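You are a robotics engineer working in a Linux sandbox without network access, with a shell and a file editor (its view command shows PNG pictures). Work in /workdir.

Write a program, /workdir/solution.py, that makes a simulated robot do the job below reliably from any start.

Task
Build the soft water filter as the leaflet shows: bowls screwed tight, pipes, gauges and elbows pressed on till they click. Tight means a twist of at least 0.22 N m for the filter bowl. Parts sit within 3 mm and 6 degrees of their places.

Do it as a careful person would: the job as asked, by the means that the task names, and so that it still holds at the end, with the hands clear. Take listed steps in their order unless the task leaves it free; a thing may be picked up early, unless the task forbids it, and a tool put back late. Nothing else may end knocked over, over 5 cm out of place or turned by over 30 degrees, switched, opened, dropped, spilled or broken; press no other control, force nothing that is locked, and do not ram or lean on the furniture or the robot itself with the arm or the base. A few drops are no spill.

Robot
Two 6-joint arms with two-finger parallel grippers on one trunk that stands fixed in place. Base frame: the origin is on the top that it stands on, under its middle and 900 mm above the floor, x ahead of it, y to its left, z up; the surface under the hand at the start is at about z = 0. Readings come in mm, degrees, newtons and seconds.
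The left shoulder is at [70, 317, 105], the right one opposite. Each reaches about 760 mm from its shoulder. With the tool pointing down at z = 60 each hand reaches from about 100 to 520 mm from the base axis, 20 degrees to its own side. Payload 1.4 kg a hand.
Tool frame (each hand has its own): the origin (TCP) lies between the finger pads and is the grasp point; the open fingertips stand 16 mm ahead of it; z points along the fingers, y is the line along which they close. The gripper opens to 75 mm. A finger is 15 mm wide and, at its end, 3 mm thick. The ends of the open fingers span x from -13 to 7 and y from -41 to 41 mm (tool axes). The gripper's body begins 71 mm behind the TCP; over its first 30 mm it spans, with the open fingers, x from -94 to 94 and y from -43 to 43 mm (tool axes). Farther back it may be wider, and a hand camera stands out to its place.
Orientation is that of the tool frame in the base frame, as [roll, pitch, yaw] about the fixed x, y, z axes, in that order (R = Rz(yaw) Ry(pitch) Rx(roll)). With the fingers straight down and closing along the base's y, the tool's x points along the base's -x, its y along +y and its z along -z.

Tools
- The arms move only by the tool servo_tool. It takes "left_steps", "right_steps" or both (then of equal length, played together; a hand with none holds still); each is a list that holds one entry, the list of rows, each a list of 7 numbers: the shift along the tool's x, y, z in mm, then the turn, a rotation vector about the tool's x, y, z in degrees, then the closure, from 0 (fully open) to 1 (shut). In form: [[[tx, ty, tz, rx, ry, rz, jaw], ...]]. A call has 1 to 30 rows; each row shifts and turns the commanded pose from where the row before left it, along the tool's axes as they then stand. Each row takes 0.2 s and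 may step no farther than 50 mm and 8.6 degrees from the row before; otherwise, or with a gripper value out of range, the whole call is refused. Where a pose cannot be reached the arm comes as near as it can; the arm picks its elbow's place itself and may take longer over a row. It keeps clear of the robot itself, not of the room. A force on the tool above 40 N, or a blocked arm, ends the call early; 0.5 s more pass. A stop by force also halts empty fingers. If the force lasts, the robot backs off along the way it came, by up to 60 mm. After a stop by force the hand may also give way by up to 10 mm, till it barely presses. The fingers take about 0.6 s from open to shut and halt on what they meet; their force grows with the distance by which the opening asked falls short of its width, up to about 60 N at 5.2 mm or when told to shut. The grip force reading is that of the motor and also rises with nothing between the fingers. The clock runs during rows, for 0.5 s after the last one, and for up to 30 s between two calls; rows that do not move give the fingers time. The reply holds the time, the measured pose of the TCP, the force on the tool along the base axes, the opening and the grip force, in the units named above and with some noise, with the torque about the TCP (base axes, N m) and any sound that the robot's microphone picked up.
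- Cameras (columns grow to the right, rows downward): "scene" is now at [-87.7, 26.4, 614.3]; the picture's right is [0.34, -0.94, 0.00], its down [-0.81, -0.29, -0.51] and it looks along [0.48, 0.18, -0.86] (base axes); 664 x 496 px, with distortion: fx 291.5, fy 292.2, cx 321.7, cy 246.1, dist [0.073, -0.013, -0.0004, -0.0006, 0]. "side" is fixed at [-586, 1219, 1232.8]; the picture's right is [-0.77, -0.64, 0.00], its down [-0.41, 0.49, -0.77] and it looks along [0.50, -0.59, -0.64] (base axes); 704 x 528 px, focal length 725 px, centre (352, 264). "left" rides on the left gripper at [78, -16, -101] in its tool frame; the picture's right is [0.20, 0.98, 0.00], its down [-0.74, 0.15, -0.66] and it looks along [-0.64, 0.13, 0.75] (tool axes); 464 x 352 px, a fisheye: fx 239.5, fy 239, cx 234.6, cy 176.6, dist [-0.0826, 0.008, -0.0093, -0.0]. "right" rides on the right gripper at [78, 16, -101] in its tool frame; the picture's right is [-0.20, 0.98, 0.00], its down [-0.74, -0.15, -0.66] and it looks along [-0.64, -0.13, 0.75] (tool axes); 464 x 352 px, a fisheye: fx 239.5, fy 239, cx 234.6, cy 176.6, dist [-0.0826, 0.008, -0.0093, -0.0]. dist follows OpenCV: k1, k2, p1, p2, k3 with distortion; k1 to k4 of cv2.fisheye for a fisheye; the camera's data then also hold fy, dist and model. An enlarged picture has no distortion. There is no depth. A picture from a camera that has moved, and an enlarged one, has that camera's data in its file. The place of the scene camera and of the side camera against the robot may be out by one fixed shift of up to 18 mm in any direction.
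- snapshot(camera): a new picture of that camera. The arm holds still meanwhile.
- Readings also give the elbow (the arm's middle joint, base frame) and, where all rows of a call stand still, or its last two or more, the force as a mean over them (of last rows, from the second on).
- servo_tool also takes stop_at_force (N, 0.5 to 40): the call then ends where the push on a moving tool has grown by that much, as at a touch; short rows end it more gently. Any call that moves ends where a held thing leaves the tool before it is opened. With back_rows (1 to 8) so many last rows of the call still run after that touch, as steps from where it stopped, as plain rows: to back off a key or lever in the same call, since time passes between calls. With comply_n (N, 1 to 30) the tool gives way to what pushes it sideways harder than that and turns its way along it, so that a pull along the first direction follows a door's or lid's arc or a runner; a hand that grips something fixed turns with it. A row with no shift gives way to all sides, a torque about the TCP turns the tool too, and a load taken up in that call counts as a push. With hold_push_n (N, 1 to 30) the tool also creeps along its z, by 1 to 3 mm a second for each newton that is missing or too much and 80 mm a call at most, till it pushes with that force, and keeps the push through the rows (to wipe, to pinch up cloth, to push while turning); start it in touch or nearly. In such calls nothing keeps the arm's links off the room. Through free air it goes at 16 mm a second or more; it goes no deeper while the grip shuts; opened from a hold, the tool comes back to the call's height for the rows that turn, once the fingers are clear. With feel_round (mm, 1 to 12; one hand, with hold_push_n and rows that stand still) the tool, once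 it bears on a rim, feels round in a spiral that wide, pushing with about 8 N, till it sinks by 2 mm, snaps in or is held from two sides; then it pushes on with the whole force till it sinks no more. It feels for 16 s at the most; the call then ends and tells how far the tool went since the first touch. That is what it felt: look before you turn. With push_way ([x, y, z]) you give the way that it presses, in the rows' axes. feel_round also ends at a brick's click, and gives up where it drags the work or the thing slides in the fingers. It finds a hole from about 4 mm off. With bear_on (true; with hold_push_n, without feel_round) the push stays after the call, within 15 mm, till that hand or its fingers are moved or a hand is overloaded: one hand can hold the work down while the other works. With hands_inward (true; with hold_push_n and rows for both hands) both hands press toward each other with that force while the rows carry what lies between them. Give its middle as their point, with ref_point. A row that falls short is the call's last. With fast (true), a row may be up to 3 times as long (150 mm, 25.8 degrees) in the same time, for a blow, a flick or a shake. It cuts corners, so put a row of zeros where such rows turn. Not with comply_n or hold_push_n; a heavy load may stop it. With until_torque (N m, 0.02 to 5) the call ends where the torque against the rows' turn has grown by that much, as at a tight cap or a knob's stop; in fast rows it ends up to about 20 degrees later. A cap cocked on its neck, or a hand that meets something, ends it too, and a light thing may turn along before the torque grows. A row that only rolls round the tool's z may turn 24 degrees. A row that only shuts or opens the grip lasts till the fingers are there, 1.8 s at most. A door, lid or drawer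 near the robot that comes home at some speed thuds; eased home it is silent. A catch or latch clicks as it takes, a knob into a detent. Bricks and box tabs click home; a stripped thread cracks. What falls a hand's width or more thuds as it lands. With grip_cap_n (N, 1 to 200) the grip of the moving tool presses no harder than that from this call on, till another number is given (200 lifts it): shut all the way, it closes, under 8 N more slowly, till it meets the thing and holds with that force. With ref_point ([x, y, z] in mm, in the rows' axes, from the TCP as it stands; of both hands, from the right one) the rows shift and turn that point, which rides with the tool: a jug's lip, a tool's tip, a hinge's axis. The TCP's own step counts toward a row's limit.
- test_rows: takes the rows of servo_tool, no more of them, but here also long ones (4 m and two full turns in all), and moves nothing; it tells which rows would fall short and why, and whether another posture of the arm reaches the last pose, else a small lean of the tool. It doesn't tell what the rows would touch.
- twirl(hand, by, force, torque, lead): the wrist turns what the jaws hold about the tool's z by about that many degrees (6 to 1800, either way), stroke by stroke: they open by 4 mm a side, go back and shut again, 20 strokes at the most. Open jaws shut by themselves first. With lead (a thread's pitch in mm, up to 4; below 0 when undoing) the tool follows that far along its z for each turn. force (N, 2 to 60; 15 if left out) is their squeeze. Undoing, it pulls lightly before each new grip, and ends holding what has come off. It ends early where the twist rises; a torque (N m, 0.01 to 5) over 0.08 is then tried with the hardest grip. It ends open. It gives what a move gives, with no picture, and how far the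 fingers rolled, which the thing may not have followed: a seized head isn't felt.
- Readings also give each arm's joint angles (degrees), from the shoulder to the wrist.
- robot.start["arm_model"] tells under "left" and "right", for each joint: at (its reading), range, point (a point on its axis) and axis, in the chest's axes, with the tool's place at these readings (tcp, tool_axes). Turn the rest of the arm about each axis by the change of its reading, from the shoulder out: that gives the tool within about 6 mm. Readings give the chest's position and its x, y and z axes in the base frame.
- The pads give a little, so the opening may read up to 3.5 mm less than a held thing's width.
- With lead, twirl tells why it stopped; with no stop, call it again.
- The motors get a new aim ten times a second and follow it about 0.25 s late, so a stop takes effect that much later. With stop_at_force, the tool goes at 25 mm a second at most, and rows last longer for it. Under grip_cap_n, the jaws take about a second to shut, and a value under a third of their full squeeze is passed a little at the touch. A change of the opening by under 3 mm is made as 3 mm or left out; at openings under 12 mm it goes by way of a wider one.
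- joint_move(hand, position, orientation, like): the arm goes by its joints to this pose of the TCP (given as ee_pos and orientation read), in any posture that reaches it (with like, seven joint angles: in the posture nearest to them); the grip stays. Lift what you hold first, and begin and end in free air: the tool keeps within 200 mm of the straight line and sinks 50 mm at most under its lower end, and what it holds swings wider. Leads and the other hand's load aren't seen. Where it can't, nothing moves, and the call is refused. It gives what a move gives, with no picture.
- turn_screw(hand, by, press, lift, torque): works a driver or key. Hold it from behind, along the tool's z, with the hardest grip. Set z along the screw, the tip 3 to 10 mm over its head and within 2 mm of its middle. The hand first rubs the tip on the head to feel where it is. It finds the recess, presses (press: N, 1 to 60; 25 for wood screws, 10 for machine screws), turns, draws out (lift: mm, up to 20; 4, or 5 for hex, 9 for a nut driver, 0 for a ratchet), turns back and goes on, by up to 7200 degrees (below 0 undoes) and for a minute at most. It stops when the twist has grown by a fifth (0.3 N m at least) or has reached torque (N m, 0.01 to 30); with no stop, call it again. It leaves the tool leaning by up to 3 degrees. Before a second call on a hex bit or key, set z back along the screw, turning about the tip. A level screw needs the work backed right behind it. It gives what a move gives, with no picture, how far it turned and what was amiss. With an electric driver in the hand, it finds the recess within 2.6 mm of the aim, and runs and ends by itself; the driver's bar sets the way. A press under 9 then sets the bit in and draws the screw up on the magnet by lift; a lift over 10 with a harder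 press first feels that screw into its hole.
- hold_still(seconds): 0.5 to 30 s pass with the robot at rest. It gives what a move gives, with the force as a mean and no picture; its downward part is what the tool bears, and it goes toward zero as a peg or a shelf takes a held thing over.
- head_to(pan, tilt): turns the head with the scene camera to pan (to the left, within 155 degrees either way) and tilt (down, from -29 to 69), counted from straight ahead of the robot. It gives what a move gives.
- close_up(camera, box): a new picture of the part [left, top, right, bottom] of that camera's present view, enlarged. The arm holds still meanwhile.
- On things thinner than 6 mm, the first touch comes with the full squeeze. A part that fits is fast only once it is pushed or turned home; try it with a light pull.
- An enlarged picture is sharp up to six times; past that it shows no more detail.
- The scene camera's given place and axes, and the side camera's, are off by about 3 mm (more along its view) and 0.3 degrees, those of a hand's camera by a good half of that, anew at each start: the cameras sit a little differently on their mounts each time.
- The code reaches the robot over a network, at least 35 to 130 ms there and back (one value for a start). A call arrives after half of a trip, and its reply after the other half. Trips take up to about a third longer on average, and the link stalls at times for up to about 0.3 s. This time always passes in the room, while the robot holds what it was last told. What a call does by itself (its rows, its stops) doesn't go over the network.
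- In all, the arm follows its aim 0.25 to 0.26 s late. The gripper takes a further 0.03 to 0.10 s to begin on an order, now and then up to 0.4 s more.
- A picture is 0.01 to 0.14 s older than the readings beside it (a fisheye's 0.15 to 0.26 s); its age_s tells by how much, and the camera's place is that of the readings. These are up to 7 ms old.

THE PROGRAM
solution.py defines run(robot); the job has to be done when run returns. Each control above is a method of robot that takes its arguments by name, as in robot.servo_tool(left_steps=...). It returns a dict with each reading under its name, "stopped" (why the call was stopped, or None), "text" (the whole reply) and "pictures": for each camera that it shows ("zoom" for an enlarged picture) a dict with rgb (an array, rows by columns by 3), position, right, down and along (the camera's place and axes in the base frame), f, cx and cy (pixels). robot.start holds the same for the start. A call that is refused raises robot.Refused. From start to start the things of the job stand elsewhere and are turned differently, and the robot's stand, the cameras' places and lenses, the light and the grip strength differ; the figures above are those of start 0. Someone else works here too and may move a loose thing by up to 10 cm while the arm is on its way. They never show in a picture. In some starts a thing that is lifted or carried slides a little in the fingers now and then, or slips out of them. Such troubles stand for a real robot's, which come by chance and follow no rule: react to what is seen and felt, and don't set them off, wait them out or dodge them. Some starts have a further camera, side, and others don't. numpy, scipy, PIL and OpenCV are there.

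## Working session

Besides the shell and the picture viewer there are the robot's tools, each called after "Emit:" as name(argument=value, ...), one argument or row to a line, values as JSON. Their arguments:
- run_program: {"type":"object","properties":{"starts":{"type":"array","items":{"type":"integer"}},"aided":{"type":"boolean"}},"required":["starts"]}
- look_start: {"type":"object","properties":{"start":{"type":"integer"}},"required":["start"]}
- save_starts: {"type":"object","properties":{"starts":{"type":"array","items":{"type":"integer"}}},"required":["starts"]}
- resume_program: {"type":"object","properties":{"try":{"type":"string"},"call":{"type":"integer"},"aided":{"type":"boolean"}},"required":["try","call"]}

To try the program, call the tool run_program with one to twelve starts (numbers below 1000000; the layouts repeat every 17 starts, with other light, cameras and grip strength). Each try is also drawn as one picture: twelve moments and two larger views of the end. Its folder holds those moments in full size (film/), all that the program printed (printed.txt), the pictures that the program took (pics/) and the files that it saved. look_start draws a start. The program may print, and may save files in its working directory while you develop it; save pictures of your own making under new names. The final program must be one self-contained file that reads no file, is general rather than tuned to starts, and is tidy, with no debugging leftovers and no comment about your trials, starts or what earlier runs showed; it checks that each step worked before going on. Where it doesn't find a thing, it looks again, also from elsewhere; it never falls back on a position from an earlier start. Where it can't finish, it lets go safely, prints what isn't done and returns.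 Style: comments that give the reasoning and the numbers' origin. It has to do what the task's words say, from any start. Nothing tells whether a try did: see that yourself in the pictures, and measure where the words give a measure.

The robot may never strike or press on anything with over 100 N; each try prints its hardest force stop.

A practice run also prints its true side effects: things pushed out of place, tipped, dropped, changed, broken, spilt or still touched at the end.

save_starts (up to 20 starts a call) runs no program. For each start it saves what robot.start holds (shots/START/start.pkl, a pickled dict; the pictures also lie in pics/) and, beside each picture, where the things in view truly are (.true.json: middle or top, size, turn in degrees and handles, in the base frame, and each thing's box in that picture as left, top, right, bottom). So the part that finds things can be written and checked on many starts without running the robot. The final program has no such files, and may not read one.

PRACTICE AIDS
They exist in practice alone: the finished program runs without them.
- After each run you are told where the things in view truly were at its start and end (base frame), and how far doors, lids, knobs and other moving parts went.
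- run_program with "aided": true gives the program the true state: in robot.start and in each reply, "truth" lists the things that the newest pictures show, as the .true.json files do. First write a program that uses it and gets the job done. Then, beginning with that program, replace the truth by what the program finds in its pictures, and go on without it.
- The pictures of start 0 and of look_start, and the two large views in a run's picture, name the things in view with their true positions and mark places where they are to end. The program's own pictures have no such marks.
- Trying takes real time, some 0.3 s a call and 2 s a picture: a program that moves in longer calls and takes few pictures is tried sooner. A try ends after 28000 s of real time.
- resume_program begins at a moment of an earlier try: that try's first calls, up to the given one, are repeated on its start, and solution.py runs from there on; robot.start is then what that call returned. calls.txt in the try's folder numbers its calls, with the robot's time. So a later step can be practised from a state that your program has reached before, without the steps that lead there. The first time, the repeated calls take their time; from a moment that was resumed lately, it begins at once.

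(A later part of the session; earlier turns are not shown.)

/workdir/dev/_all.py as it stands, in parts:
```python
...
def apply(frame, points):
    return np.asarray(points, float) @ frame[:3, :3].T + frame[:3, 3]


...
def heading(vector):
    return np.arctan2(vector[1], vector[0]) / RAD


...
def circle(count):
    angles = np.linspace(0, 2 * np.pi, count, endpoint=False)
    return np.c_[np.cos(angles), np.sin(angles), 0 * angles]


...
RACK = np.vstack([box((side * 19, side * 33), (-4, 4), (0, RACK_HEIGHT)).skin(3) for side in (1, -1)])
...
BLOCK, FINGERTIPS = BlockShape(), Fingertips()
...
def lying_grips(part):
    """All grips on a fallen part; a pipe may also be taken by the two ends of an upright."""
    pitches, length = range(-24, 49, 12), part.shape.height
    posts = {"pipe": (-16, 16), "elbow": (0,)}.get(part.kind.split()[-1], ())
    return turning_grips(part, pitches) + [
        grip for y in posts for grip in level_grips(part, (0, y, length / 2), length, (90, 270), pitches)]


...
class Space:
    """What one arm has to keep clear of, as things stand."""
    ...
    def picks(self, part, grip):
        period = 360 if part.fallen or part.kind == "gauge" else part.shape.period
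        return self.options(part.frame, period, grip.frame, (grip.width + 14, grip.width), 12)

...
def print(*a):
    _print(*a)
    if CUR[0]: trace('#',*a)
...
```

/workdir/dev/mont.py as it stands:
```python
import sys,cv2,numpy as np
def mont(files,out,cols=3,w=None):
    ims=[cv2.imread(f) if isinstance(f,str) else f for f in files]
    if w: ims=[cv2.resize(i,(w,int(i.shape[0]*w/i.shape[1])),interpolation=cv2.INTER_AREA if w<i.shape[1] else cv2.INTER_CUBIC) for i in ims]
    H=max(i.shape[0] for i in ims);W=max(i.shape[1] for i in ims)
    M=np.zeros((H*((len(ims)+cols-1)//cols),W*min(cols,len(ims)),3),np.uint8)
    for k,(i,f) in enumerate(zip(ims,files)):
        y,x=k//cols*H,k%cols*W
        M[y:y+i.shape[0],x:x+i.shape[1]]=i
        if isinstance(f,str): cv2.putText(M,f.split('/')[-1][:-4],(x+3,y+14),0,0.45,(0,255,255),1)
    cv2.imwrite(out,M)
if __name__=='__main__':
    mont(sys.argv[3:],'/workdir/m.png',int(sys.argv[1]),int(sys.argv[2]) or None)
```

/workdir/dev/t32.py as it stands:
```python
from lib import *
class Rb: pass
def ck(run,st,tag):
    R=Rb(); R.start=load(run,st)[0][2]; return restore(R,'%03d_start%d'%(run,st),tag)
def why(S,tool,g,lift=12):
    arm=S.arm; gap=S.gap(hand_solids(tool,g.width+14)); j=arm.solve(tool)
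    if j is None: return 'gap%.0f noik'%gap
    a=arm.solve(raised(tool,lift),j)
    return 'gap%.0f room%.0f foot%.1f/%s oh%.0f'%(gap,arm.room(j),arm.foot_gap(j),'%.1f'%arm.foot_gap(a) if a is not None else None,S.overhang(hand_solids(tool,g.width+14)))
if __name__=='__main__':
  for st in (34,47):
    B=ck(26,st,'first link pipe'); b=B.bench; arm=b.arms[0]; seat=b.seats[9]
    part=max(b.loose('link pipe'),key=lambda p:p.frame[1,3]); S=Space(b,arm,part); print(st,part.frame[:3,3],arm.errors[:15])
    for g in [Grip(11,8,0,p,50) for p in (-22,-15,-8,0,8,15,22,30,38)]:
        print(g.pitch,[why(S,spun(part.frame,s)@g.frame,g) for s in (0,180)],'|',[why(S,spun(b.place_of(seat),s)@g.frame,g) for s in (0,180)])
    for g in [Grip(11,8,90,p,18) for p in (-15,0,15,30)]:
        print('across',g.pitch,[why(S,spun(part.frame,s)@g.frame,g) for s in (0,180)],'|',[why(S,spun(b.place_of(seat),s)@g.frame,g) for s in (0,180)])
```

```bash
cd /workdir/dev; for s in 24 29; do echo == $s; grep -n -E "#|DROPPED|checkpoint|SEAT|found|inspect" /workdir/runs/042_start$s/trace.txt | awk '/DROPPED/{f=1} f' | cut -c1-170 | head -120 | grep -v "inspect ring" ; done | head -150; ls /workdir/runs/042_start24 /workdir/runs/042_start29
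```

```text
== 24
266:  95  DROPPED ring
267:  95  # carbon sealing ring: dropped
285: 102    found ring [ 293.6 -221.3   29.6] 0 -1.0 0.00 0.91
286: 102  SEAT carbon sealing ring right [ 293.6 -221.3   27.1] pitch 38 yaw 44.0 59.0 cost 1.1 1.7 2.7
314: 137    checkpoint resin sealing ring 137
315: 137  SEAT resin sealing ring right [ 391.6 -223.3   26.7] pitch 38 yaw 15.0 89.0 cost 1.1 1.6 2.9
347: 182    checkpoint resin cartridge 182
348: 182  SEAT resin cartridge left [313.4 414.6  18.9] pitch 15 yaw 28.9 -31.0 cost 0.01 0.00 0.00
352: 188    inspect resin cartridge [ 0.5 -0.5  1.1  1.1 -1.2  0.1] [313.9 414.1  19.9] s0.91 c0.92 v1.00 q0.85 n87
357: 194    inspect resin cartridge [ 0.6  0.8 -0.1  1.  -1.   0. ] [314.  414.2  19.3] s0.93 c0.90 v1.00 q0.86 n89
375: 216    checkpoint carbon cartridge 216
376: 216  SEAT carbon cartridge left [315.  583.   19.7] pitch 8 yaw -1.00 -16.0 cost 0.03 2.1 0.00
378: 219    inspect carbon cartridge [ 0.1  1.  -0.9 -0.1 -0.3 -0. ] [315.2 583.9  18.8] s0.94 c0.97 v1.00 q0.92 n90
383: 225    inspect carbon cartridge [ 0.3  0.3  0.4  0.1 -0.1  0. ] [315.2 584.4  19.9] s0.97 c0.94 v1.00 q0.93 n93
390: 235  DROPPED carbon cartridge
391: 235  # carbon cartridge: dropped
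498: 245    found carbon cartridge [349.9 557.4  36.9] 90 -110.2 90.0 0.74
499: 245  SEAT free spot left [409.3 582.3  19.7] pitch 38 yaw 44.1 -61.0 cost 1.1 2.6 0.00
502: 248    inspect bowl [ 1.7 -1.8 -0.3 -0.3  0.1 -0. ] [410.9 580.6  19.3] s0.85 c0.67 v0.95 q0.65 n119
506: 252    inspect bowl [ 0.   0.  -0.1 -0.1 -0.   0. ] [411.  581.3  19.5] s0.81 c0.56 v0.94 q0.56 n112
517: 270  # carbon cartridge: the carbon cartridge has fallen over and cannot be stood up
527: 281  SEAT free spot left [362.8 592.6  36.9] pitch -12 yaw 69.8 59.0 cost 0.92 11.2 1.3
530: 285    inspect carbon cartridge [ 1.  -3.5  0.3  0.1 -0.1 -0.6] [363.9 589.1  37.2] s0.95 c0.81 v0.84 q0.82 n77
540: 294    inspect carbon cartridge [-1.3 -0.7  0.6 -0.1  0.1  0. ] [362.5 588.7  37.7] s0.91 c0.73 v0.92 q0.73 n80
550: 311  SEAT free spot right [367.   -8.2  38.2] pitch 42 yaw 59.1 -76.0 cost 1.4 0.03 1.1
554: 318    inspect carbon cartridge [-1.4  0.8 -0.6  0.   0.  -0.1] [365.6  -7.4  37.6] s0.92 c0.86 v1.00 q0.83 n88
564: 328    inspect carbon cartridge [-0.4  0.2 -0.3 -0.4  0.2 -0.1] [365.2  -7.3  37.3] s0.90 c0.89 v1.00 q0.83 n86
575: 347  SEAT carbon cartridge left [350.2 -49.9  19.7] pitch 22 yaw -61.0 -16.0 cost 0.16 0.02 0.00
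578: 352    inspect carbon cartridge [-0.  -2.5  0.3  0.   0.  -0. ] [350.2 -52.4  20. ] s0.91 c0.88 v1.00 q0.83 n87
583: 358    inspect carbon cartridge [ 0.6  0.1 -0.   0.1 -0.   0. ] [350.8 -52.1  19.8] s0.95 c0.85 v1.00 q0.85 n91
600: 384    checkpoint sediment cartridge 384
601: 384  SEAT sediment cartridge left [313.9 498.5  19.7] pitch 15 yaw 44.0 -1.0 cost 0.01 0.00 0.00
603: 387    inspect sediment cartridge [-0.4 -0.5  0.  -0.  -0.1 -0. ] [313.5 498.   19.7] s0.95 c0.96 v1.00 q0.92 n91
609: 394    inspect sediment cartridge [ 0.5 -0.3 -0.  -0.  -0.1 -0. ] [313.9 497.7  19.7] s0.98 c0.95 v1.00 q0.95 n94
640: 436    checkpoint resin bowl 436
641: 436  SEAT resin bowl left [229.9 -39.4  19.7] pitch 22 yaw -60.9 -46.0 cost 0.16 0.00 0.12
645: 440    inspect bowl [-0.8 -0.5  0.1  0.1  0.2 -0. ] [229.1 -39.9  19.8] s0.82 c0.82 v1.00 q0.71 n119
649: 444    inspect bowl [-0.2 -0.1  0.1  0.1  0.1 -0. ] [229.2 -40.1  19.9] s0.82 c0.78 v1.00 q0.70 n120
658: 453  DROPPED bowl
659: 453  # resin bowl: dropped
714: 460    found bowl [232.6 -39.5  65.3] 0 -1.4 0.00 0.71
715: 460  SEAT resin bowl left [232.6 -39.5  19.7] pitch 22 yaw -61.4 -46.0 cost 0.16 0.00 0.12
720: 466    inspect bowl [-0.6  1.4  0.   0.2  0.3 -0. ] [232.  -38.1  19.7] s0.81 c0.81 v1.00 q0.70 n118
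723: 469    inspect bowl [-0.1 -0.1  0.2  0.1  0.2 -0. ] [232.2 -38.3  19.9] s0.84 c0.78 v1.00 q0.72 n123
753: 500    checkpoint carbon bowl 500
754: 500  SEAT carbon bowl left [406.7 411.3  20.3] pitch 38 yaw -0.99 -31.0 cost 1.1 0.05 0.22
757: 503    inspect bowl [ 0.4  0.1 -0.5 -0.1  0.2  0. ] [407.1 411.4  19.8] s0.89 c0.84 v1.00 q0.79 n131
762: 508    inspect bowl [-0.  -0.6  0.3 -0.   0.  -0. ] [407.5 411.   20.5] s0.82 c0.79 v1.00 q0.70 n121
792: 538    checkpoint sediment bowl 538
793: 538  SEAT sediment bowl left [408.2 496.3  20.4] pitch 38 yaw -1.1 -16.0 cost 1.1 0.10 0.17
796: 541    inspect bowl [ 0.3  0.5  0.1 -0.1  0.3  0. ] [408.5 496.8  20.4] s0.87 c0.81 v1.00 q0.75 n128
800: 546    inspect bowl [ 0.  -0.6 -0.2 -0.1  0.  -0. ] [408.8 496.3  20.2] s0.80 c0.72 v1.00 q0.64 n117
838: 588    checkpoint first link pipe 588
839: 588  SEAT first link pipe left [212.7 422.5  19.3] pitch 22 yaw -1.0 -1.0 cost 0.16 0.18 4.4
842: 592    inspect link pipe [ 0.4 -0.4  0.1  0.  -0.3 -0.1] [213.1 422.2  19.4] s0.99 c0.85 v1.00 q0.89 n177
846: 597    inspect link pipe [-0.5  0.3  0.1  0.1 -0.3  0.1] [212.4 422.4  19.5] s0.99 c0.83 v1.00 q0.88 n177
852: 604  DROPPED link pipe
853: 604  # first link pipe: dropped
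1030: 616    found link pipe [206.6 331.6  28.3] 90 -186.9 90.0 0.84
1031: 616  # first link pipe: the link pipe has fallen over and cannot be stood up
1036: 620  # first link pipe: the link pipe has fallen over and cannot be stood up
1041: 624  # first link pipe: the link pipe has fallen over and cannot be stood up
1046: 628  # first link pipe: the link pipe has fallen over and cannot be stood up
1051: 632  # first link pipe: the link pipe has fallen over and cannot be stood up
1056: 636  # first link pipe: the link pipe has fallen over and cannot be stood up
1058: 637    checkpoint failed first link pipe 637
1059: 637    checkpoint second link pipe 637
1060: 637  SEAT second link pipe right [ 393.4 -133.2   19.6] pitch 38 yaw -0.91 -1.0 cost 1.1 0.10 1.7
1062: 640    inspect link pipe [ 0.1  0.6 -0.  -0.4 -0.1 -0.3] [ 393.5 -132.6   19.6] s0.96 c0.79 v1.00 q0.82 n173
1064: 643    inspect link pipe [ 0.1 -0.6 -0.  -0.3  0.1  0. ] [ 393.6 -133.    19.6] s0.97 c0.77 v1.00 q0.81 n174
1070: 650  DROPPED link pipe
1071: 650  # second link pipe: dropped
1216: 663    found link pipe [ 393.3 -134.    35.1] 0 -0.84 0.00 0.86
1217: 663  SEAT second link pipe right [ 393.3 -134.    19.7] pitch 38 yaw -0.84 -1.0 cost 1.1 0.09 1.7
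1219: 666    inspect link pipe [ 0.7  1.2 -0.2 -0.3 -0.  -0.2] [ 394.  -132.8   19.4] s0.97 c0.78 v1.00 q0.82 n175
1221: 669    inspect link pipe [-0.4  0.2  0.2 -0.3  0.1 -0. ] [ 393.6 -132.5   19.8] s0.97 c0.74 v1.00 q0.80 n175
1248: 709    checkpoint inlet gauge 709
1249: 709  SEAT inlet gauge left [213.8 499.7  19.9] pitch 30 yaw 29.0 29.0 cost 0.52 0.05 1.4
1252: 714    inspect gauge [-0.6 -0.   0.3 -0.1 -0.   0. ] [213.2 499.6  20.2] s0.94 c0.97 v1.00 q0.92 n147
1255: 718    inspect gauge [ 0.7 -0.5 -0.  -0.2 -0.1 -0. ] [213.9 499.1  20.1] s0.96 c0.97 v1.00 q0.94 n150
1263: 725  DROPPED gauge
1264: 725  # inlet gauge: dropped
1349: 734    found gauge [216.2 479.6  38.5] 0 -0.21 8.5 0.89
1350: 734  SEAT inlet gauge left [218.3 481.3  20.7] pitch 0 yaw -240.6 -241.0 cost 0.23 0.31 2.0
1353: 737    inspect gauge [-1.6 -4.2  0.4 -5.5  6.2 -0. ] [216.7 477.1  21.1] s0.88 c0.95 v1.00 q0.84 n113
1354: 737  # inlet gauge: the gauge lies otherwise than planned for
1361: 744  SEAT inlet gauge left [ 202.8 -139.6   20. ] pitch 38 yaw -46.0 -46.0 cost 1.1 0.05 0.92
1363: 748    inspect gauge [-0.4  0.8 -0.4  0.3 -0.2 -0. ] [ 202.4 -138.9   19.6] s0.92 c0.96 v1.00 q0.89 n143
1366: 752    inspect gauge [ 0.2 -0.2  0.2  0.1 -0.2  0. ] [ 202.6 -139.4   20.2] s0.90 c0.95 v1.00 q0.87 n142
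1395: 789    checkpoint outlet gauge 789
1396: 789  SEAT outlet gauge left [216.6 477.3  19.7] pitch 30 yaw 32.5 29.0 cost 0.52 0.21 2.3
1399: 793    inspect gauge [-2.3  0.3  0.3 -0.2 -0.   0. ] [214.3 477.6  20. ] s0.94 c0.96 v1.00 q0.92 n148
1402: 798    inspect gauge [ 0.1  0.2  0.1 -0.1  0.  -0. ] [214.5 477.8  20. ] s0.96 c0.96 v1.00 q0.94 n149
1427: 830    checkpoint inlet elbow 830
1428: 830  SEAT free spot left [212.4 571.5  21.2] pitch 45 yaw 89.2 29.0 cost 1.7 0.70 0.00
1430: 834    inspect inlet elbow [ 1.1 -0.8 -1.7  0.   0.3  0.1] [213.5 570.7  19.5] s0.98 c0.74 v1.00 q0.80 n101
1434: 839    inspect inlet elbow [ 1.4 -0.3 -0.3 -0.2  0.2 -4. ] [215.5 570.9  20.2] s0.99 c0.60 v1.00 q0.71 n94
1442: 853  SEAT inlet elbow left [328.1 469.2  19.7] pitch 8 yaw 29.0 89.0 cost 0.03 0.00 1.8
1444: 856    inspect inlet elbow [-2.2 -2.6  0.7  0.1 -0.2  3.7] [325.9 466.6  20.4] s0.98 c0.97 v1.00 q0.96 n125
1448: 861    inspect inlet elbow [ 0.1  0.2 -0.   0.2 -0.2 -0.1] [325.8 466.7  20. ] s1.00 c0.86 v1.00 q0.90 n126
1469: 886    checkpoint outlet elbow 886
1470: 886  SEAT outlet elbow right [ 201.3 -209.9   19.7] pitch 15 yaw -268.5 89.0 cost 0.01 0.44 1.4
1474: 892    inspect outlet elbow [ 1.  -2.3  0.3 -0.1  0.1 -2.4] [ 202.4 -212.1   20.1] s0.98 c0.93 v1.00 q0.94 n121
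1477: 896    inspect outlet elbow [-0.4  0.6 -0.  -0.   0.2  0.1] [ 201.9 -211.4   19.9] s0.99 c0.88 v1.00 q0.91 n123
1483: 904  DROPPED outlet elbow
1484: 904  # outlet elbow: dropped
1559: 912    found outlet elbow [ 243.8 -114.8   26.6] 90 -7.6 88.2 0.85
1560: 912  SEAT free spot left [ 226.9 -112.6   26.1] pitch 12 yaw -97.6 89.0 cost 0.00 3.5 2.5
1563: 917    inspect outlet elbow [-2.9  0.8  1.6  4.2  0.3  1.4] [ 224.  -111.8   27.7] s0.93 c0.85 v1.00 q0.83 n117
1565: 920    inspect outlet elbow [-0.1 -0.3 -0.3 -0.5 -0.4  0.2] [ 224.1 -112.1   27.4] s0.93 c0.85 v1.00 q0.83 n119
1573: 937  SEAT free spot left [346.1 466.1  28.6] pitch 36 yaw -1.2 -61.0 cost 0.92 2.4 0.43
1576: 941    inspect outlet elbow [ 0.4  1.1 -0.5  8.4 -0.7 -0.9] [346.5 467.2  28.1] s0.95 c0.88 v1.00 q0.87 n118
1577: 941  # outlet elbow: the outlet elbow lies otherwise than planned for
1582: 946  SEAT free spot left [346.5 467.1  28.1] pitch 36 yaw -2.1 -67.8 cost 0.92 3.4 0.83
1585: 950    inspect outlet elbow [ 0.3 -1.4  0.2  0.3  0.4 -0. ] [346.8 465.7  28.3] s0.97 c0.82 v1.00 q0.85 n120
1587: 953    inspect outlet elbow [ 0.7 -0.2  0.3 -0.3 -0.2 -0.3] [347.4 465.6  28.6] s0.94 c0.69 v1.00 q0.73 n116
== 29
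328:  95  DROPPED ring
329:  95  # carbon sealing ring: dropped
350: 105    found ring [324.1 -85.4  14.7] 0 21.4 0.00 0.84
351: 105  SEAT carbon sealing ring right [ 422.2 -226.2   19.7] pitch 38 yaw 15.0 59.0 cost 1.1 1.6 3.5
382: 153    checkpoint resin sealing ring 153
383: 153  SEAT free spot left [324.1 -85.4  12.7] pitch 15 yaw -53.6 -61.0 cost 4.0 3.8 3.1
395: 166  # resin sealing ring: the ring is not where it was
419: 179    found ring [363.7 -68.7  15.3] 0 29.3 0.00 0.73
420: 179  SEAT free spot right [363.7 -68.7  12.7] pitch 15 yaw 44.3 59.0 cost 4.0 3.8 3.1
437: 203  SEAT resin sealing ring left [259.6 -43.5  12.7] pitch 22 yaw -59.0 -46.0 cost 4.2 3.8 2.8
464: 241    checkpoint resin cartridge 241
465: 241  SEAT resin cartridge left [343.4 411.3  12.8] pitch 15 yaw 13.8 -31.0 cost 0.01 0.00 0.00
468: 245    inspect resin cartridge [ 0.8  0.3  0.2  0.5 -1.3  0. ] [344.3 411.6  13. ] s0.97 c0.99 v1.00 q0.96 n93
473: 251    inspect resin cartridge [-0.4 -0.7  0.1  0.1 -0.1 -0. ] [343.1 410.6  13. ] s0.91 c0.99 v1.00 q0.90 n87
490: 275    checkpoint carbon cartridge 275
491: 275  SEAT carbon cartridge left [344.2 585.   14.2] pitch 8 yaw -0.85 -16.0 cost 0.03 2.3 0.00
493: 278    inspect carbon cartridge [ 0.9 -3.5 -1.9 -0.  -0.1 -0. ] [345.1 581.6  12.3] s0.95 c0.96 v1.00 q0.92 n91
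499: 285    inspect carbon cartridge [ 1.7 -1.  -0.4  0.2 -0.1 -0. ] [346.7 581.   13.2] s0.97 c0.91 v1.00 q0.91 n93
506: 293  DROPPED carbon cartridge
507: 293  # carbon cartridge: dropped
562: 300    found carbon cartridge [364.3 550.   27.9] 90 -111.8 90.0 0.77
563: 300  SEAT free spot left [378.3 584.8  27.9] pitch 24 yaw 68.2 -61.0 cost 0.23 8.5 0.00
565: 303    inspect carbon cartridge [-0.7 -0.9  3.  -0.4  0.1  0.2] [377.5 583.9  30.9] s0.98 c0.93 v0.49 q0.91 n46
574: 312    inspect carbon cartridge [  -0.4  -56.1    3.2    2.1    2.3 -151.5] [377.1 527.8  34.1] s0.30 c0.13 v0.28 q0.07 n8
575: 312  # carbon cartridge: the carbon cartridge is not where it was
643: 331    found carbon cartridge [365.8 548.2  28.6] 90 -112.1 90.0 0.77
644: 331  SEAT free spot left [379.9 582.9  28.6] pitch 24 yaw 67.9 -61.0 cost 0.23 8.2 0.00
646: 334    inspect carbon cartridge [-2.7  1.3  2.2  0.  -0.1  0.5] [377.2 584.2  30.8] s0.98 c0.95 v0.48 q0.90 n45
655: 343    inspect carbon cartridge [  33.4  -25.4    3.     2.6   -0.5 -125.5] [410.8 558.7  33.6] s0.21 c0.08 v0.34 q0.05 n7
656: 343  # carbon cartridge: the carbon cartridge is not where it was
724: 362    found carbon cartridge [365.2 548.2  28.6] 90 -112.0 90.0 0.77
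725: 362  SEAT free spot left [379.3 583.   28.6] pitch 24 yaw 68.0 -61.0 cost 0.23 8.2 0.00
/workdir/runs/042_start24:
calls.txt
ck_carbon_bowl.pkl
ck_carbon_cartridge.pkl
ck_carbon_sealing_ring.pkl
ck_failed_first_link_pipe.pkl
ck_first_link_pipe.pkl
ck_inlet_elbow.pkl
ck_inlet_gauge.pkl
ck_outlet_elbow.pkl
ck_outlet_gauge.pkl
ck_resin_bowl.pkl
ck_resin_cartridge.pkl
ck_resin_sealing_ring.pkl
ck_second_link_pipe.pkl
ck_sediment_bowl.pkl
ck_sediment_cartridge.pkl
ck_sediment_sealing_ring.pkl
film
film.png
fits.pkl
log.pkl
pics
printed.txt
solution.py
trace.txt

/workdir/runs/042_start29:
calls.txt
ck_carbon_bowl.pkl
ck_carbon_cartridge.pkl
ck_carbon_sealing_ring.pkl
ck_failed_carbon_cartridge.pkl
ck_failed_first_link_pipe.pkl
ck_first_link_pipe.pkl
ck_inlet_elbow.pkl
ck_inlet_gauge.pkl
ck_outlet_elbow.pkl
ck_outlet_gauge.pkl
ck_resin_bowl.pkl
ck_resin_cartridge.pkl
ck_resin_sealing_ring.pkl
ck_second_link_pipe.pkl
ck_sediment_bowl.pkl
ck_sediment_cartridge.pkl
ck_sediment_sealing_ring.pkl
film
film.png
fits.pkl
log.pkl
pics
printed.txt
solution.py
trace.txt
```

```bash
cd /workdir/dev; cat > t60.py <<'EOF'
from t32 import *
import matplotlib
EOF
cat > t60.py <<'EOF'
from t32 import *
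def draw(B,name,marks=()):
    b=B.bench; img=np.full((900,1400,3),255,np.uint8)
    P=lambda p:(int(700-(p[1]-150)*1.4),int(860-p[0]*1.4))
    def cloud(pts,c):
        for p in pts: cv2.circle(img,P(p),1,c,-1)
    cloud(apply(b.block,BLOCK.skin),(150,150,150))
    for p in b.parts: cloud(apply(p.frame,p.shape.skin),(0,0,255) if p.fallen else (200,100,0))
    for r in b.racks: cloud(apply(r,RACK),(0,150,150))
    for a in b.arms: cv2.circle(img,P(a.base),int(140*1.4),(0,160,0),1)
    for m in marks: cloud(m,(200,0,200))
    cv2.imwrite(name,img); return img
if __name__=='__main__':
  ims=[]
  for st in (24,29):
    B=ck(42,st,'failed first link pipe'); b=B.bench
    part=[p for p in b.parts if p.fallen and p.kind=='link pipe'][0]
    print(st,part.frame.round(2),part.middle,b.block[:3,3],b.board)
    for arm in b.arms:
        S=Space(b,arm,part)
        for g in lying_grips(part):
            tool=part.frame@g.frame
            if np.linalg.norm((tool[:3,3]-arm.base)[:2])>680: continue
            o=S.picks(part,g)
            print(arm.side,g.pitch,g.width,'yaw%.0f'%(heading(tool[:3,1])-90),why(S,tool,g),[round(x.cost,1) for x in o])
    ims.append(draw(B,'/workdir/m.png'))
  cv2.imwrite('/workdir/m.png',cv2.resize(np.vstack(ims),None,fx=0.6,fy=0.6,interpolation=cv2.INTER_AREA))
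EOF
python3 t60.py | awk '!/noik/' | head -120
```

```text
24 [[ -0.   -0.1  -1.  222.5]
 [  0.   -1.    0.1 329.7]
 [ -1.    0.    0.   28.3]
 [  0.    0.    0.    1. ]] [206.6 331.6  28.3] [293.8 198.9  49.7] 19.690048568353504
left -24 50 yaw-7 gap-26 room17 foot7.4/7.5 oh0 []
left -12 50 yaw-7 gap-11 room24 foot4.7/4.8 oh0 []
left 0 50 yaw-7 gap-2 room30 foot-11.6/-8.1 oh0 []
left 12 50 yaw-7 gap1 room27 foot-33.4/-28.1 oh0 []
left 24 50 yaw-7 gap3 room20 foot-45.9/-45.2 oh0 []
left 36 50 yaw-7 gap3 room13 foot-25.3/-34.4 oh0 []
left 48 50 yaw-7 gap3 room8 foot-26.3/-14.3 oh0 []
left -24 32.0 yaw-97 gap-9 room25 foot12.6/12.7 oh0 []
left -12 32.0 yaw-97 gap-9 room26 foot12.4/12.5 oh0 []
left 0 32.0 yaw-97 gap-7 room22 foot12.1/12.2 oh0 []
left 12 32.0 yaw-97 gap-7 room7 foot12.1/12.2 oh0 []
left -24 32.0 yaw83 gap-7 room23 foot12.4/12.5 oh0 []
left -12 32.0 yaw83 gap-5 room27 foot11.3/11.4 oh0 []
left 0 32.0 yaw83 gap-7 room29 foot10.5/10.6 oh0 []
left 12 32.0 yaw83 gap-8 room29 foot9.9/10.0 oh0 []
left 24 32.0 yaw83 gap-10 room27 foot9.4/9.5 oh0 []
left 36 32.0 yaw83 gap-11 room21 foot9.3/9.4 oh0 []
left 48 32.0 yaw83 gap-10 room1 foot9.4/9.5 oh0 []
left -24 32.0 yaw-97 gap-6 room27 foot5.9/6.0 oh0 []
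left -12 32.0 yaw-97 gap-6 room27 foot5.3/5.4 oh0 []
left 0 32.0 yaw-97 gap-7 room26 foot4.7/4.8 oh0 []
left 12 32.0 yaw-97 gap-8 room19 foot4.2/4.3 oh0 []
left 24 32.0 yaw-97 gap-10 room4 foot4.1/4.2 oh0 []
left -24 32.0 yaw83 gap-12 room24 foot3.4/3.5 oh0 []
left -12 32.0 yaw83 gap-12 room27 foot2.7/2.8 oh0 []
left 0 32.0 yaw83 gap-7 room28 foot2.2/2.3 oh0 []
left 12 32.0 yaw83 gap-8 room27 foot2.0/2.1 oh0 []
left 24 32.0 yaw83 gap-8 room23 foot2.1/2.1 oh0 []
left 36 32.0 yaw83 gap-7 room7 foot2.4/2.5 oh0 []
right 48 32.0 yaw83 gap-10 room29 foot236.6/228.1 oh0 []
right 36 32.0 yaw83 gap-7 room7 foot142.6/115.9 oh0 []
right 48 32.0 yaw83 gap-7 room47 foot275.7/270.2 oh0 []
29 [[  0.    0.8   0.6 271.8]
 [ -0.    0.6  -0.8 401.3]
 [ -1.    0.    0.   16.5]
 [  0.    0.    0.    1. ]] [282.  389.   16.5] [324.4 196.4  42.7] 12.723267575623048
left -24 50 yaw-50 gap-33 room25 foot88.7/95.6 oh0 []
left -12 50 yaw-50 gap-18 room31 foot80.7/92.7 oh0 []
left 0 50 yaw-50 gap-12 room36 foot70.8/78.4 oh0 []
left 12 50 yaw-50 gap-6 room38 foot72.7/72.7 oh0 []
left 24 50 yaw-50 gap-2 room38 foot76.5/76.5 oh0 []
left 36 50 yaw-50 gap-2 room30 foot80.5/80.5 oh0 []
left 48 50 yaw-50 gap-2 room17 foot83.1/83.1 oh0 []
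left -24 50 yaw-230 gap-2 room34 foot86.5/86.6 oh0 []
left -12 50 yaw-230 gap-2 room27 foot88.6/88.6 oh0 []
left 0 50 yaw-230 gap-4 room17 foot90.4/90.5 oh0 []
left 12 50 yaw-230 gap-17 room7 foot92.1/92.2 oh0 []
left -24 32.0 yaw40 gap-2 room16 foot78.8/77.6 oh0 []
left -12 32.0 yaw40 gap-3 room26 foot75.7/76.0 oh0 []
left 0 32.0 yaw40 gap-6 room36 foot60.9/67.5 oh0 []
left 12 32.0 yaw40 gap-8 room36 foot43.3/52.3 oh0 []
left 24 32.0 yaw40 gap-9 room27 foot21.1/33.1 oh0 []
left 36 32.0 yaw40 gap-11 room17 foot-4.6/7.4 oh0 []
left 48 32.0 yaw40 gap-10 room8 foot-23.3/-20.8 oh0 []
left -24 32.0 yaw40 gap-2 room13 foot91.5/88.4 oh0 []
left -12 32.0 yaw40 gap-2 room24 foot75.7/87.7 oh0 []
left 0 32.0 yaw40 gap-2 room35 foot61.0/73.0 oh0 []
left 12 32.0 yaw40 gap-2 room42 foot43.3/55.3 oh0 []
left 24 32.0 yaw40 gap-2 room32 foot21.0/33.0 oh0 []
left 36 32.0 yaw40 gap-2 room21 foot2.2/7.3 oh0 []
left 48 32.0 yaw40 gap-7 room10 foot-3.8/-3.7 oh0 []
```

View /workdir/m.png

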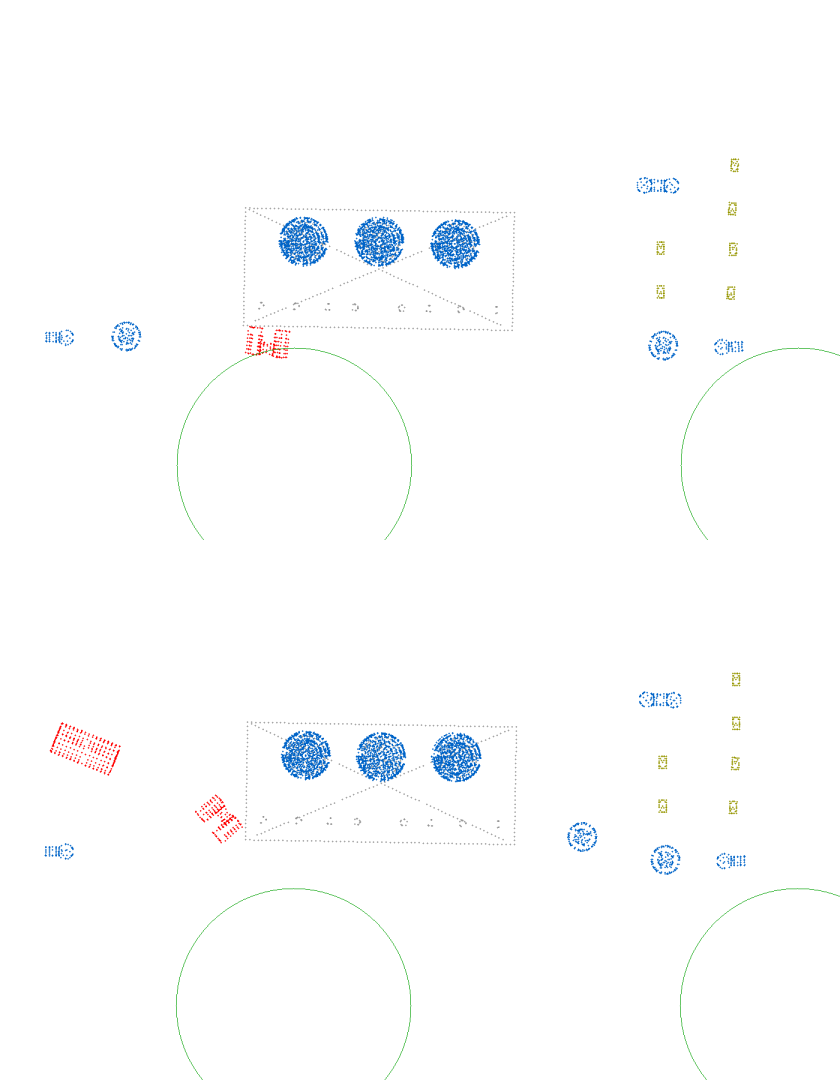

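```bash
cd /workdir/dev; grep -n -E "#|DROPPED|SEAT|found|inspect bowl|held bowl|other" /workdir/runs/042_start22/trace.txt | awk '/DROPPED bowl/{f=1} f' | cut -c1-170 | head -30; cat sh.py; cat lib.py
```

```text
676: 352  DROPPED bowl
677: 352  # resin bowl: dropped
1591: 421    found bowl [524.1 338.3  55.8] 0 3.4 0.00 0.62
1592: 421  SEAT resin bowl left [428.8 500.6   9.6] pitch 38 yaw -0.14 -45.0 cost 1.1 0.09 0.16
1594: 424    other? [1.7 1.  0.  0.  0.1 0. ] s0.85 c0.82 v1.00 q0.74 n125 0.85
1595: 424    inspect bowl [1.7 1.  0.  0.  0.1 0. ] [430.5 501.5   9.6] s0.85 c0.82 v1.00 q0.75 n125
1598: 428    other? [ 0.2 -0.3 -0.2 -0.   0.1  0. ] s0.84 c0.75 v1.00 q0.70 n124 0.84
1599: 428    inspect bowl [ 0.2 -0.3 -0.2 -0.   0.1 -0. ] [430.7 501.2   9.4] s0.84 c0.75 v1.00 q0.70 n124
1605: 434    held bowl [ 0.2  0.1  0.6  0.2 -0.3 -0. ] [47.2 -0.  69.9] s0.86 c0.74 v0.82 q0.70 n103
1608: 438    held bowl [ 0.2 -0.1 -0.   0.1 -0.1 -0. ] [47.1  0.1 70. ] s0.73 c0.76 v0.82 q0.61 n88
1611: 442    held bowl [-0.  -0.  -0.  -0.1  0.1  0. ] [47.1  0.  70. ] s0.82 c0.76 v0.82 q0.68 n98
1616: 445    held bowl [ 0.1  0.1  0.   0.  -0.  -0. ] [47.   0.1 70. ] s0.82 c0.67 v0.82 q0.63 n98
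1620: 452    held bowl [-0.1 -0.1  0.  -0.1  0.1  0. ] [47.1  0.  70. ] s0.82 c0.67 v0.81 q0.63 n97
1624: 456    held bowl [-0.   0.1  0.   0.  -0.  -0. ] [47.1  0.  69.9] s0.82 c0.67 v0.82 q0.63 n98
1628: 460    held bowl [-0.1 -0.1 -0.  -0.1  0.1  0. ] [47.1 -0.1 69.9] s0.82 c0.67 v0.82 q0.63 n99
1636: 469  SEAT carbon bowl left [428.9 589.8  12. ] pitch 45 yaw 45.2 -30.0 cost 1.7 1.5 0.15
1638: 473    other? [-0.7 -2.1 -2.5 -0.1  0.1  0. ] s0.85 c0.70 v0.97 q0.67 n121 0.86
1639: 473    inspect bowl [-0.6 -2.1 -2.5 -0.1  0.1 -0. ] [428.3 587.7   9.5] s0.86 c0.70 v0.97 q0.68 n122
1643: 478    other? [ 0.1 -0.   0.1  0.2 -0.2  0. ] s0.85 c0.64 v1.00 q0.64 n125 0.86
1644: 478    inspect bowl [ 0.1 -0.   0.1  0.2 -0.2 -0. ] [429.1 588.5  11.4] s0.86 c0.64 v1.00 q0.65 n127
1650: 484    held bowl [ 0.5  0.3 -1.   0.1 -0.4  0. ] [56.3 -0.5 65.2] s0.81 c0.71 v0.80 q0.64 n95
1653: 488    held bowl [ 0.  -0.1 -0.  -0.   0.   0. ] [56.3 -0.6 65.3] s0.78 c0.77 v0.80 q0.65 n92
1656: 494    held bowl [ 0.   0.1  0.   0.  -0.1 -0. ] [56.3 -0.5 65.2] s0.79 c0.75 v0.80 q0.65 n93
1660: 497    held bowl [-0. -0.  0. -0.  0.  0.] [56.3 -0.5 65.2] s0.74 c0.76 v0.80 q0.61 n87
1666: 501    held bowl [ 0.2  0.2 -0.1  0.2 -0.1 -0. ] [56.3 -0.3 65.3] s0.85 c0.69 v0.80 q0.66 n100
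1670: 504    held bowl [ 0. -0.  0. -0. -0.  0.] [56.2 -0.3 65.3] s0.85 c0.69 v0.80 q0.66 n100
1678: 513  SEAT free spot left [524.1 338.3   8.6] pitch 45 yaw -11.6 30.0 cost 1.7 14.8 0.00
1680: 516    other? [ 6.4  4.9 -6.7 -0.5 -1.4  0. ] s0.51 c0.75 v0.93 q0.42 n69 0.71
1681: 516    inspect bowl [10.1  5.3 -7.4 -0.3 -2.7  0. ] [534.3 343.6   1.1] s0.71 c0.76 v0.94 q0.59 n98
1686: 522    other? [ 3.8  0.2 -2.4 -0.3 -2.8 -0. ] s0.71 c0.79 v1.00 q0.60 n104 0.71
# python3 sh.py RUN START call call ... : overlays of the traced fits at those calls (or plain pictures)
from lib import *
run,st=int(sys.argv[1]),sys.argv[2]; L=load(run,st); F=fits(run,st,L); ims=[]
for c in sys.argv[3:]:
    plain=c.endswith('p'); c=int(c.rstrip('p')); G=[] if plain else [f for f in F if f.call==c][-6:]
    for f in G: ims.append(show(f,text='%d %s %s'%(c,f.kind[:8],f.text[-30:]),size=440))
    if not G:
        for p in L[c][2].get('pictures',{}).values():
            im=rgb(p)['rgb'][...,::-1]; im=cv2.resize(im,(440,int(440*im.shape[0]/im.shape[1]))); cv2.putText(im,str(c),(3,14),0,.5,(255,255,0),1); ims.append(im)
mont(ims,'/workdir/m.png',4)
import glob,pickle,time,sys,json
_src=''.join(open(f).read() for f in sorted(glob.glob('/workdir/dev/src/*.py')))+open('/workdir/dev/wrap.py').read()
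open('/workdir/dev/_all.py','w').write(_src)
exec(compile(_src,'/workdir/dev/_all.py','exec'))
from mont import mont
def folder(run,start='*'): return glob.glob(f'/workdir/runs/{run:03d}_start{start}')[0]
def rgb(p):
    if 'rgb' not in p: p['rgb']=cv2.imdecode(p['png'],1)
    return p
def load(run,start='*'): return pickle.load(open(folder(run,start)+'/log.pkl','rb'))
def pics(run,start='*'):
    L=load(run,start); out=[]
    for i,e in enumerate(L):
        n,k,r=e[:3]
        if 'left_ee_pos' in r: last=r
        for c,p in r.get('pictures',{}).items():
            p=rgb(dict(p)); p['cam']=k.get('camera',c); p['call']=i; p['last']=last; out.append(p)
    return out,L
def readtool(p,h=None):
    from scipy.spatial.transform import Rotation as Rot
    h=h or p['cam']; return pose(p['last'][h+'_ee_pos'],Rot.from_euler('xyz',p['last'][h+'_orientation'],degrees=True).as_matrix())
def show(fits,vi=0,crop=True,size=460,view=None,text=None):
    fits=fits if isinstance(fits,list) else [fits]; v=view or (fits[0].views[vi] if isinstance(fits[0],Rec) else fits[0].view); im=v.picture['rgb'][...,::-1].copy(); U=[]
    for f in fits:
        eye=v.frame[:3,3]; rows=f.shape.outline(apply(inverse(f.frame),eye)); X=apply(f.frame,rows[:,:3]); hid=hidden(eye,X,f.bodies); U+=list(zip(v.project(X),hid))
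    P=np.array([u for u,_ in U]); H,W=im.shape[:2]; x0=y0=0; s=size/max(H,W)
    if crop:
        lo=np.clip(P.min(0),0,[W,H]);hi=np.clip(P.max(0),0,[W,H]); c=(lo+hi)/2; r=min(max((hi-lo).max()*.7,10),max(H,W)/2); x0,y0=c-r; s=size/(2*r)
    M=np.array([[s,0,-x0*s],[0,s,-y0*s]]); im=cv2.warpAffine(im,M,(size,size if crop else int(H*s)),flags=cv2.INTER_CUBIC)
    for u,hid in U:
        if np.abs(u).max()<5000: cv2.circle(im,(int((u[0]-x0)*s*16),int((u[1]-y0)*s*16)),14,(0,0,255) if hid else (0,255,255),-1,cv2.LINE_AA,4)
    cv2.putText(im,text or str(fits[0]),(3,im.shape[0]-6),0,.45,(255,255,0),1)
    return im
def truth(st,cam='scene'):
    d=json.load(open(glob.glob(f'/workdir/shots/{st}/**/*{cam}*.true.json',recursive=True)[0])); return d if isinstance(d,list) else d['things']
class Rec: pass
def fits(run,start='*',L=None):
    L=L or load(run,start); out=[]; S={**ALLSOL(),'palm':BODY_SOLIDS[:1]}
    for call,s,vs,kind,fr,guess,prior,bod in pickle.load(open(folder(run,start)+'/fits.pkl','rb')):
        r=Rec(); r.call,r.text,r.kind,r.frame,r.guess,r.prior=call,s,kind,fr,guess,prior; r.shape={**SHAPES,'block':BLOCK,'tips':FINGERTIPS}[kind]; r.bodies=[(f,S[k]) for f,k in bod]; r.vs=vs; r.L=L; out.append(r)
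    return out
Rec.views=property(lambda r:[View(rgb(r.L[i[0]][2]['pictures'][i[1]]),f) for i,f in r.vs])
```

```bash
cd /workdir/dev; python3 sh.py 42 22 421p 516p 522p 424p 428p 516 ; grep -n -E "^ *(41[5-9]|42[01]) " /workdir/runs/042_start22/trace.txt | grep -v "try" | head; grep -E "try bowl" /workdir/runs/042_start22/trace.txt | awk '{print}' | grep -E "\[5[0-9][0-9]\.[0-9]* +3" | cut -c1-120 | head -40
```

```text
1465: 415 ~  route top 180.5 gap 1.1 needed 15
1479: 417 ~  route top 200.0 gap 1.3 needed 15
1591: 421    found bowl [524.1 338.3  55.8] 0 3.4 0.00 0.62
1592: 421  SEAT resin bowl left [428.8 500.6   9.6] pitch 38 yaw -0.14 -45.0 cost 1.1 0.09 0.16
1593: 421 ~  route top 199.8 gap 0.68 needed 11.4
 356 ~  try bowl 0 [525.9 342.1  15.9] s0.84 c0.59 v0.28 q0.33 n32
 358 ~  try bowl 0 [515.1 363.4  16.2] s0.55 c0.61 v0.72 q0.40 n58
 359 ~  try bowl 0 [517.  360.1  16.3] s0.42 c0.57 v0.70 q0.30 n44
 365 ~  try bowl 0 [513.6 321.4  13.3] s0.48 c0.60 v0.84 q0.35 n60
 365 ~  try bowl 90 [509.7 318.8  32.4] s0.59 c0.61 v1.00 q0.43 n71
 365 ~  try bowl 90 [514.7 315.6  34.9] s0.41 c0.64 v1.00 q0.30 n48
 370 ~  try bowl 90 [505.2 367.4  32.6] s0.33 c0.56 v1.00 q0.23 n39
 370 ~  try bowl 90 [529.8 341.6  24.4] s0.66 c0.66 v1.00 q0.50 n78
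 370 ~  try bowl 90 [573.3 332.3  36.6] s0.37 c0.51 v1.00 q0.24 n44
 376 ~  try bowl 0 [530.7 340.1   7.2] s0.84 c0.80 v1.00 q0.72 n124
 376 ~  try bowl 90 [503.4 319.7  39.2] s0.58 c0.66 v1.00 q0.45 n69
 376 ~  try bowl 90 [521.6 304.6  34.5] s0.41 c0.62 v1.00 q0.30 n53
 377 ~  try bowl 0 [530.5 340.1   7.6] s0.62 c0.66 v1.00 q0.47 n91
 378 ~  try bowl 90 [502.  319.1  37.2] s0.45 c0.58 v1.00 q0.32 n53
 378 ~  try bowl 90 [523.6 300.9  35.5] s0.20 c0.56 v1.00 q0.14 n26
 383 ~  try bowl 0 [517.9 334.1   7.9] s0.66 c0.73 v0.95 q0.54 n94
 387 ~  try bowl 0 [511.7 314.6  12.9] s0.47 c0.55 v1.00 q0.32 n69
 387 ~  try bowl 90 [513.5 318.9  40.5] s0.50 c0.57 v1.00 q0.35 n59
 387 ~  try bowl 90 [516.6 315.1  34.2] s0.31 c0.59 v1.00 q0.22 n37
 389 ~  try bowl 0 [508.1 327.2   9.9] s0.61 c0.74 v0.92 q0.50 n83
 389 ~  try bowl 90 [505.2 321.4  29.5] s0.69 c0.68 v0.97 q0.53 n79
 389 ~  try bowl 90 [521.6 304.3  33.2] s0.31 c0.60 v0.98 q0.22 n36
 393 ~  try bowl 90 [548.1   3.2  43.3] s0.49 c0.45 v0.66 q0.30 n48
 399 ~  try bowl 0 [531.4 341.5   7.4] s0.87 c0.77 v0.88 q0.73 n112
 399 ~  try bowl 90 [526.5 399.7  34.6] s0.22 c0.51 v1.00 q0.14 n28
 400 ~  try bowl 0 [533.1 341.4   5.7] s0.58 c0.69 v0.90 q0.46 n77
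 401 ~  try bowl 90 [503.5 307.8  36.8] s0.29 c0.65 v0.77 q0.22 n29
 401 ~  try bowl 90 [503.5 368.5  31.6] s0.20 c0.56 v0.87 q0.14 n23
 403 ~  try bowl 0 [530.  346.5   8.3] s0.74 c0.77 v1.00 q0.62 n110
 403 ~  try bowl 90 [570.  385.7  36.2] s0.36 c0.53 v1.00 q0.24 n46
 403 ~  try bowl 90 [512.4 365.1  36.1] s0.41 c0.64 v1.00 q0.31 n49
 403 ~  try bowl 90 [504.  355.   36.5] s0.38 c0.63 v1.00 q0.28 n45
 417 ~  try bowl 90 [506.4 344.   34.7] s0.34 c0.65 v0.97 q0.26 n39
 417 ~  try bowl 90 [519.4 330.2  36.4] s0.80 c0.68 v1.00 q0.62 n91
 417 ~  try bowl 90 [572.5 308.6  38.1] s0.31 c0.53 v1.00 q0.21 n36
 421 ~  try bowl 0 [527.2 339.2  10. ] s0.93 c0.85 v0.48 q0.80 n66
 421 ~  try bowl 90 [590.6 348.   39.9] s0.43 c0.60 v0.61 q0.31 n39
 421 ~  try bowl 90 [583.3 371.5  41.2] s0.76 c0.61 v0.61 q0.55 n69
 421 ~  try bowl 90 [590.4 347.8  38.3] s0.42 c0.59 v0.61 q0.30 n38
 421 ~  try bowl 90 [583.6 371.7  40.8] s0.74 c0.61 v0.61 q0.53 n67
```

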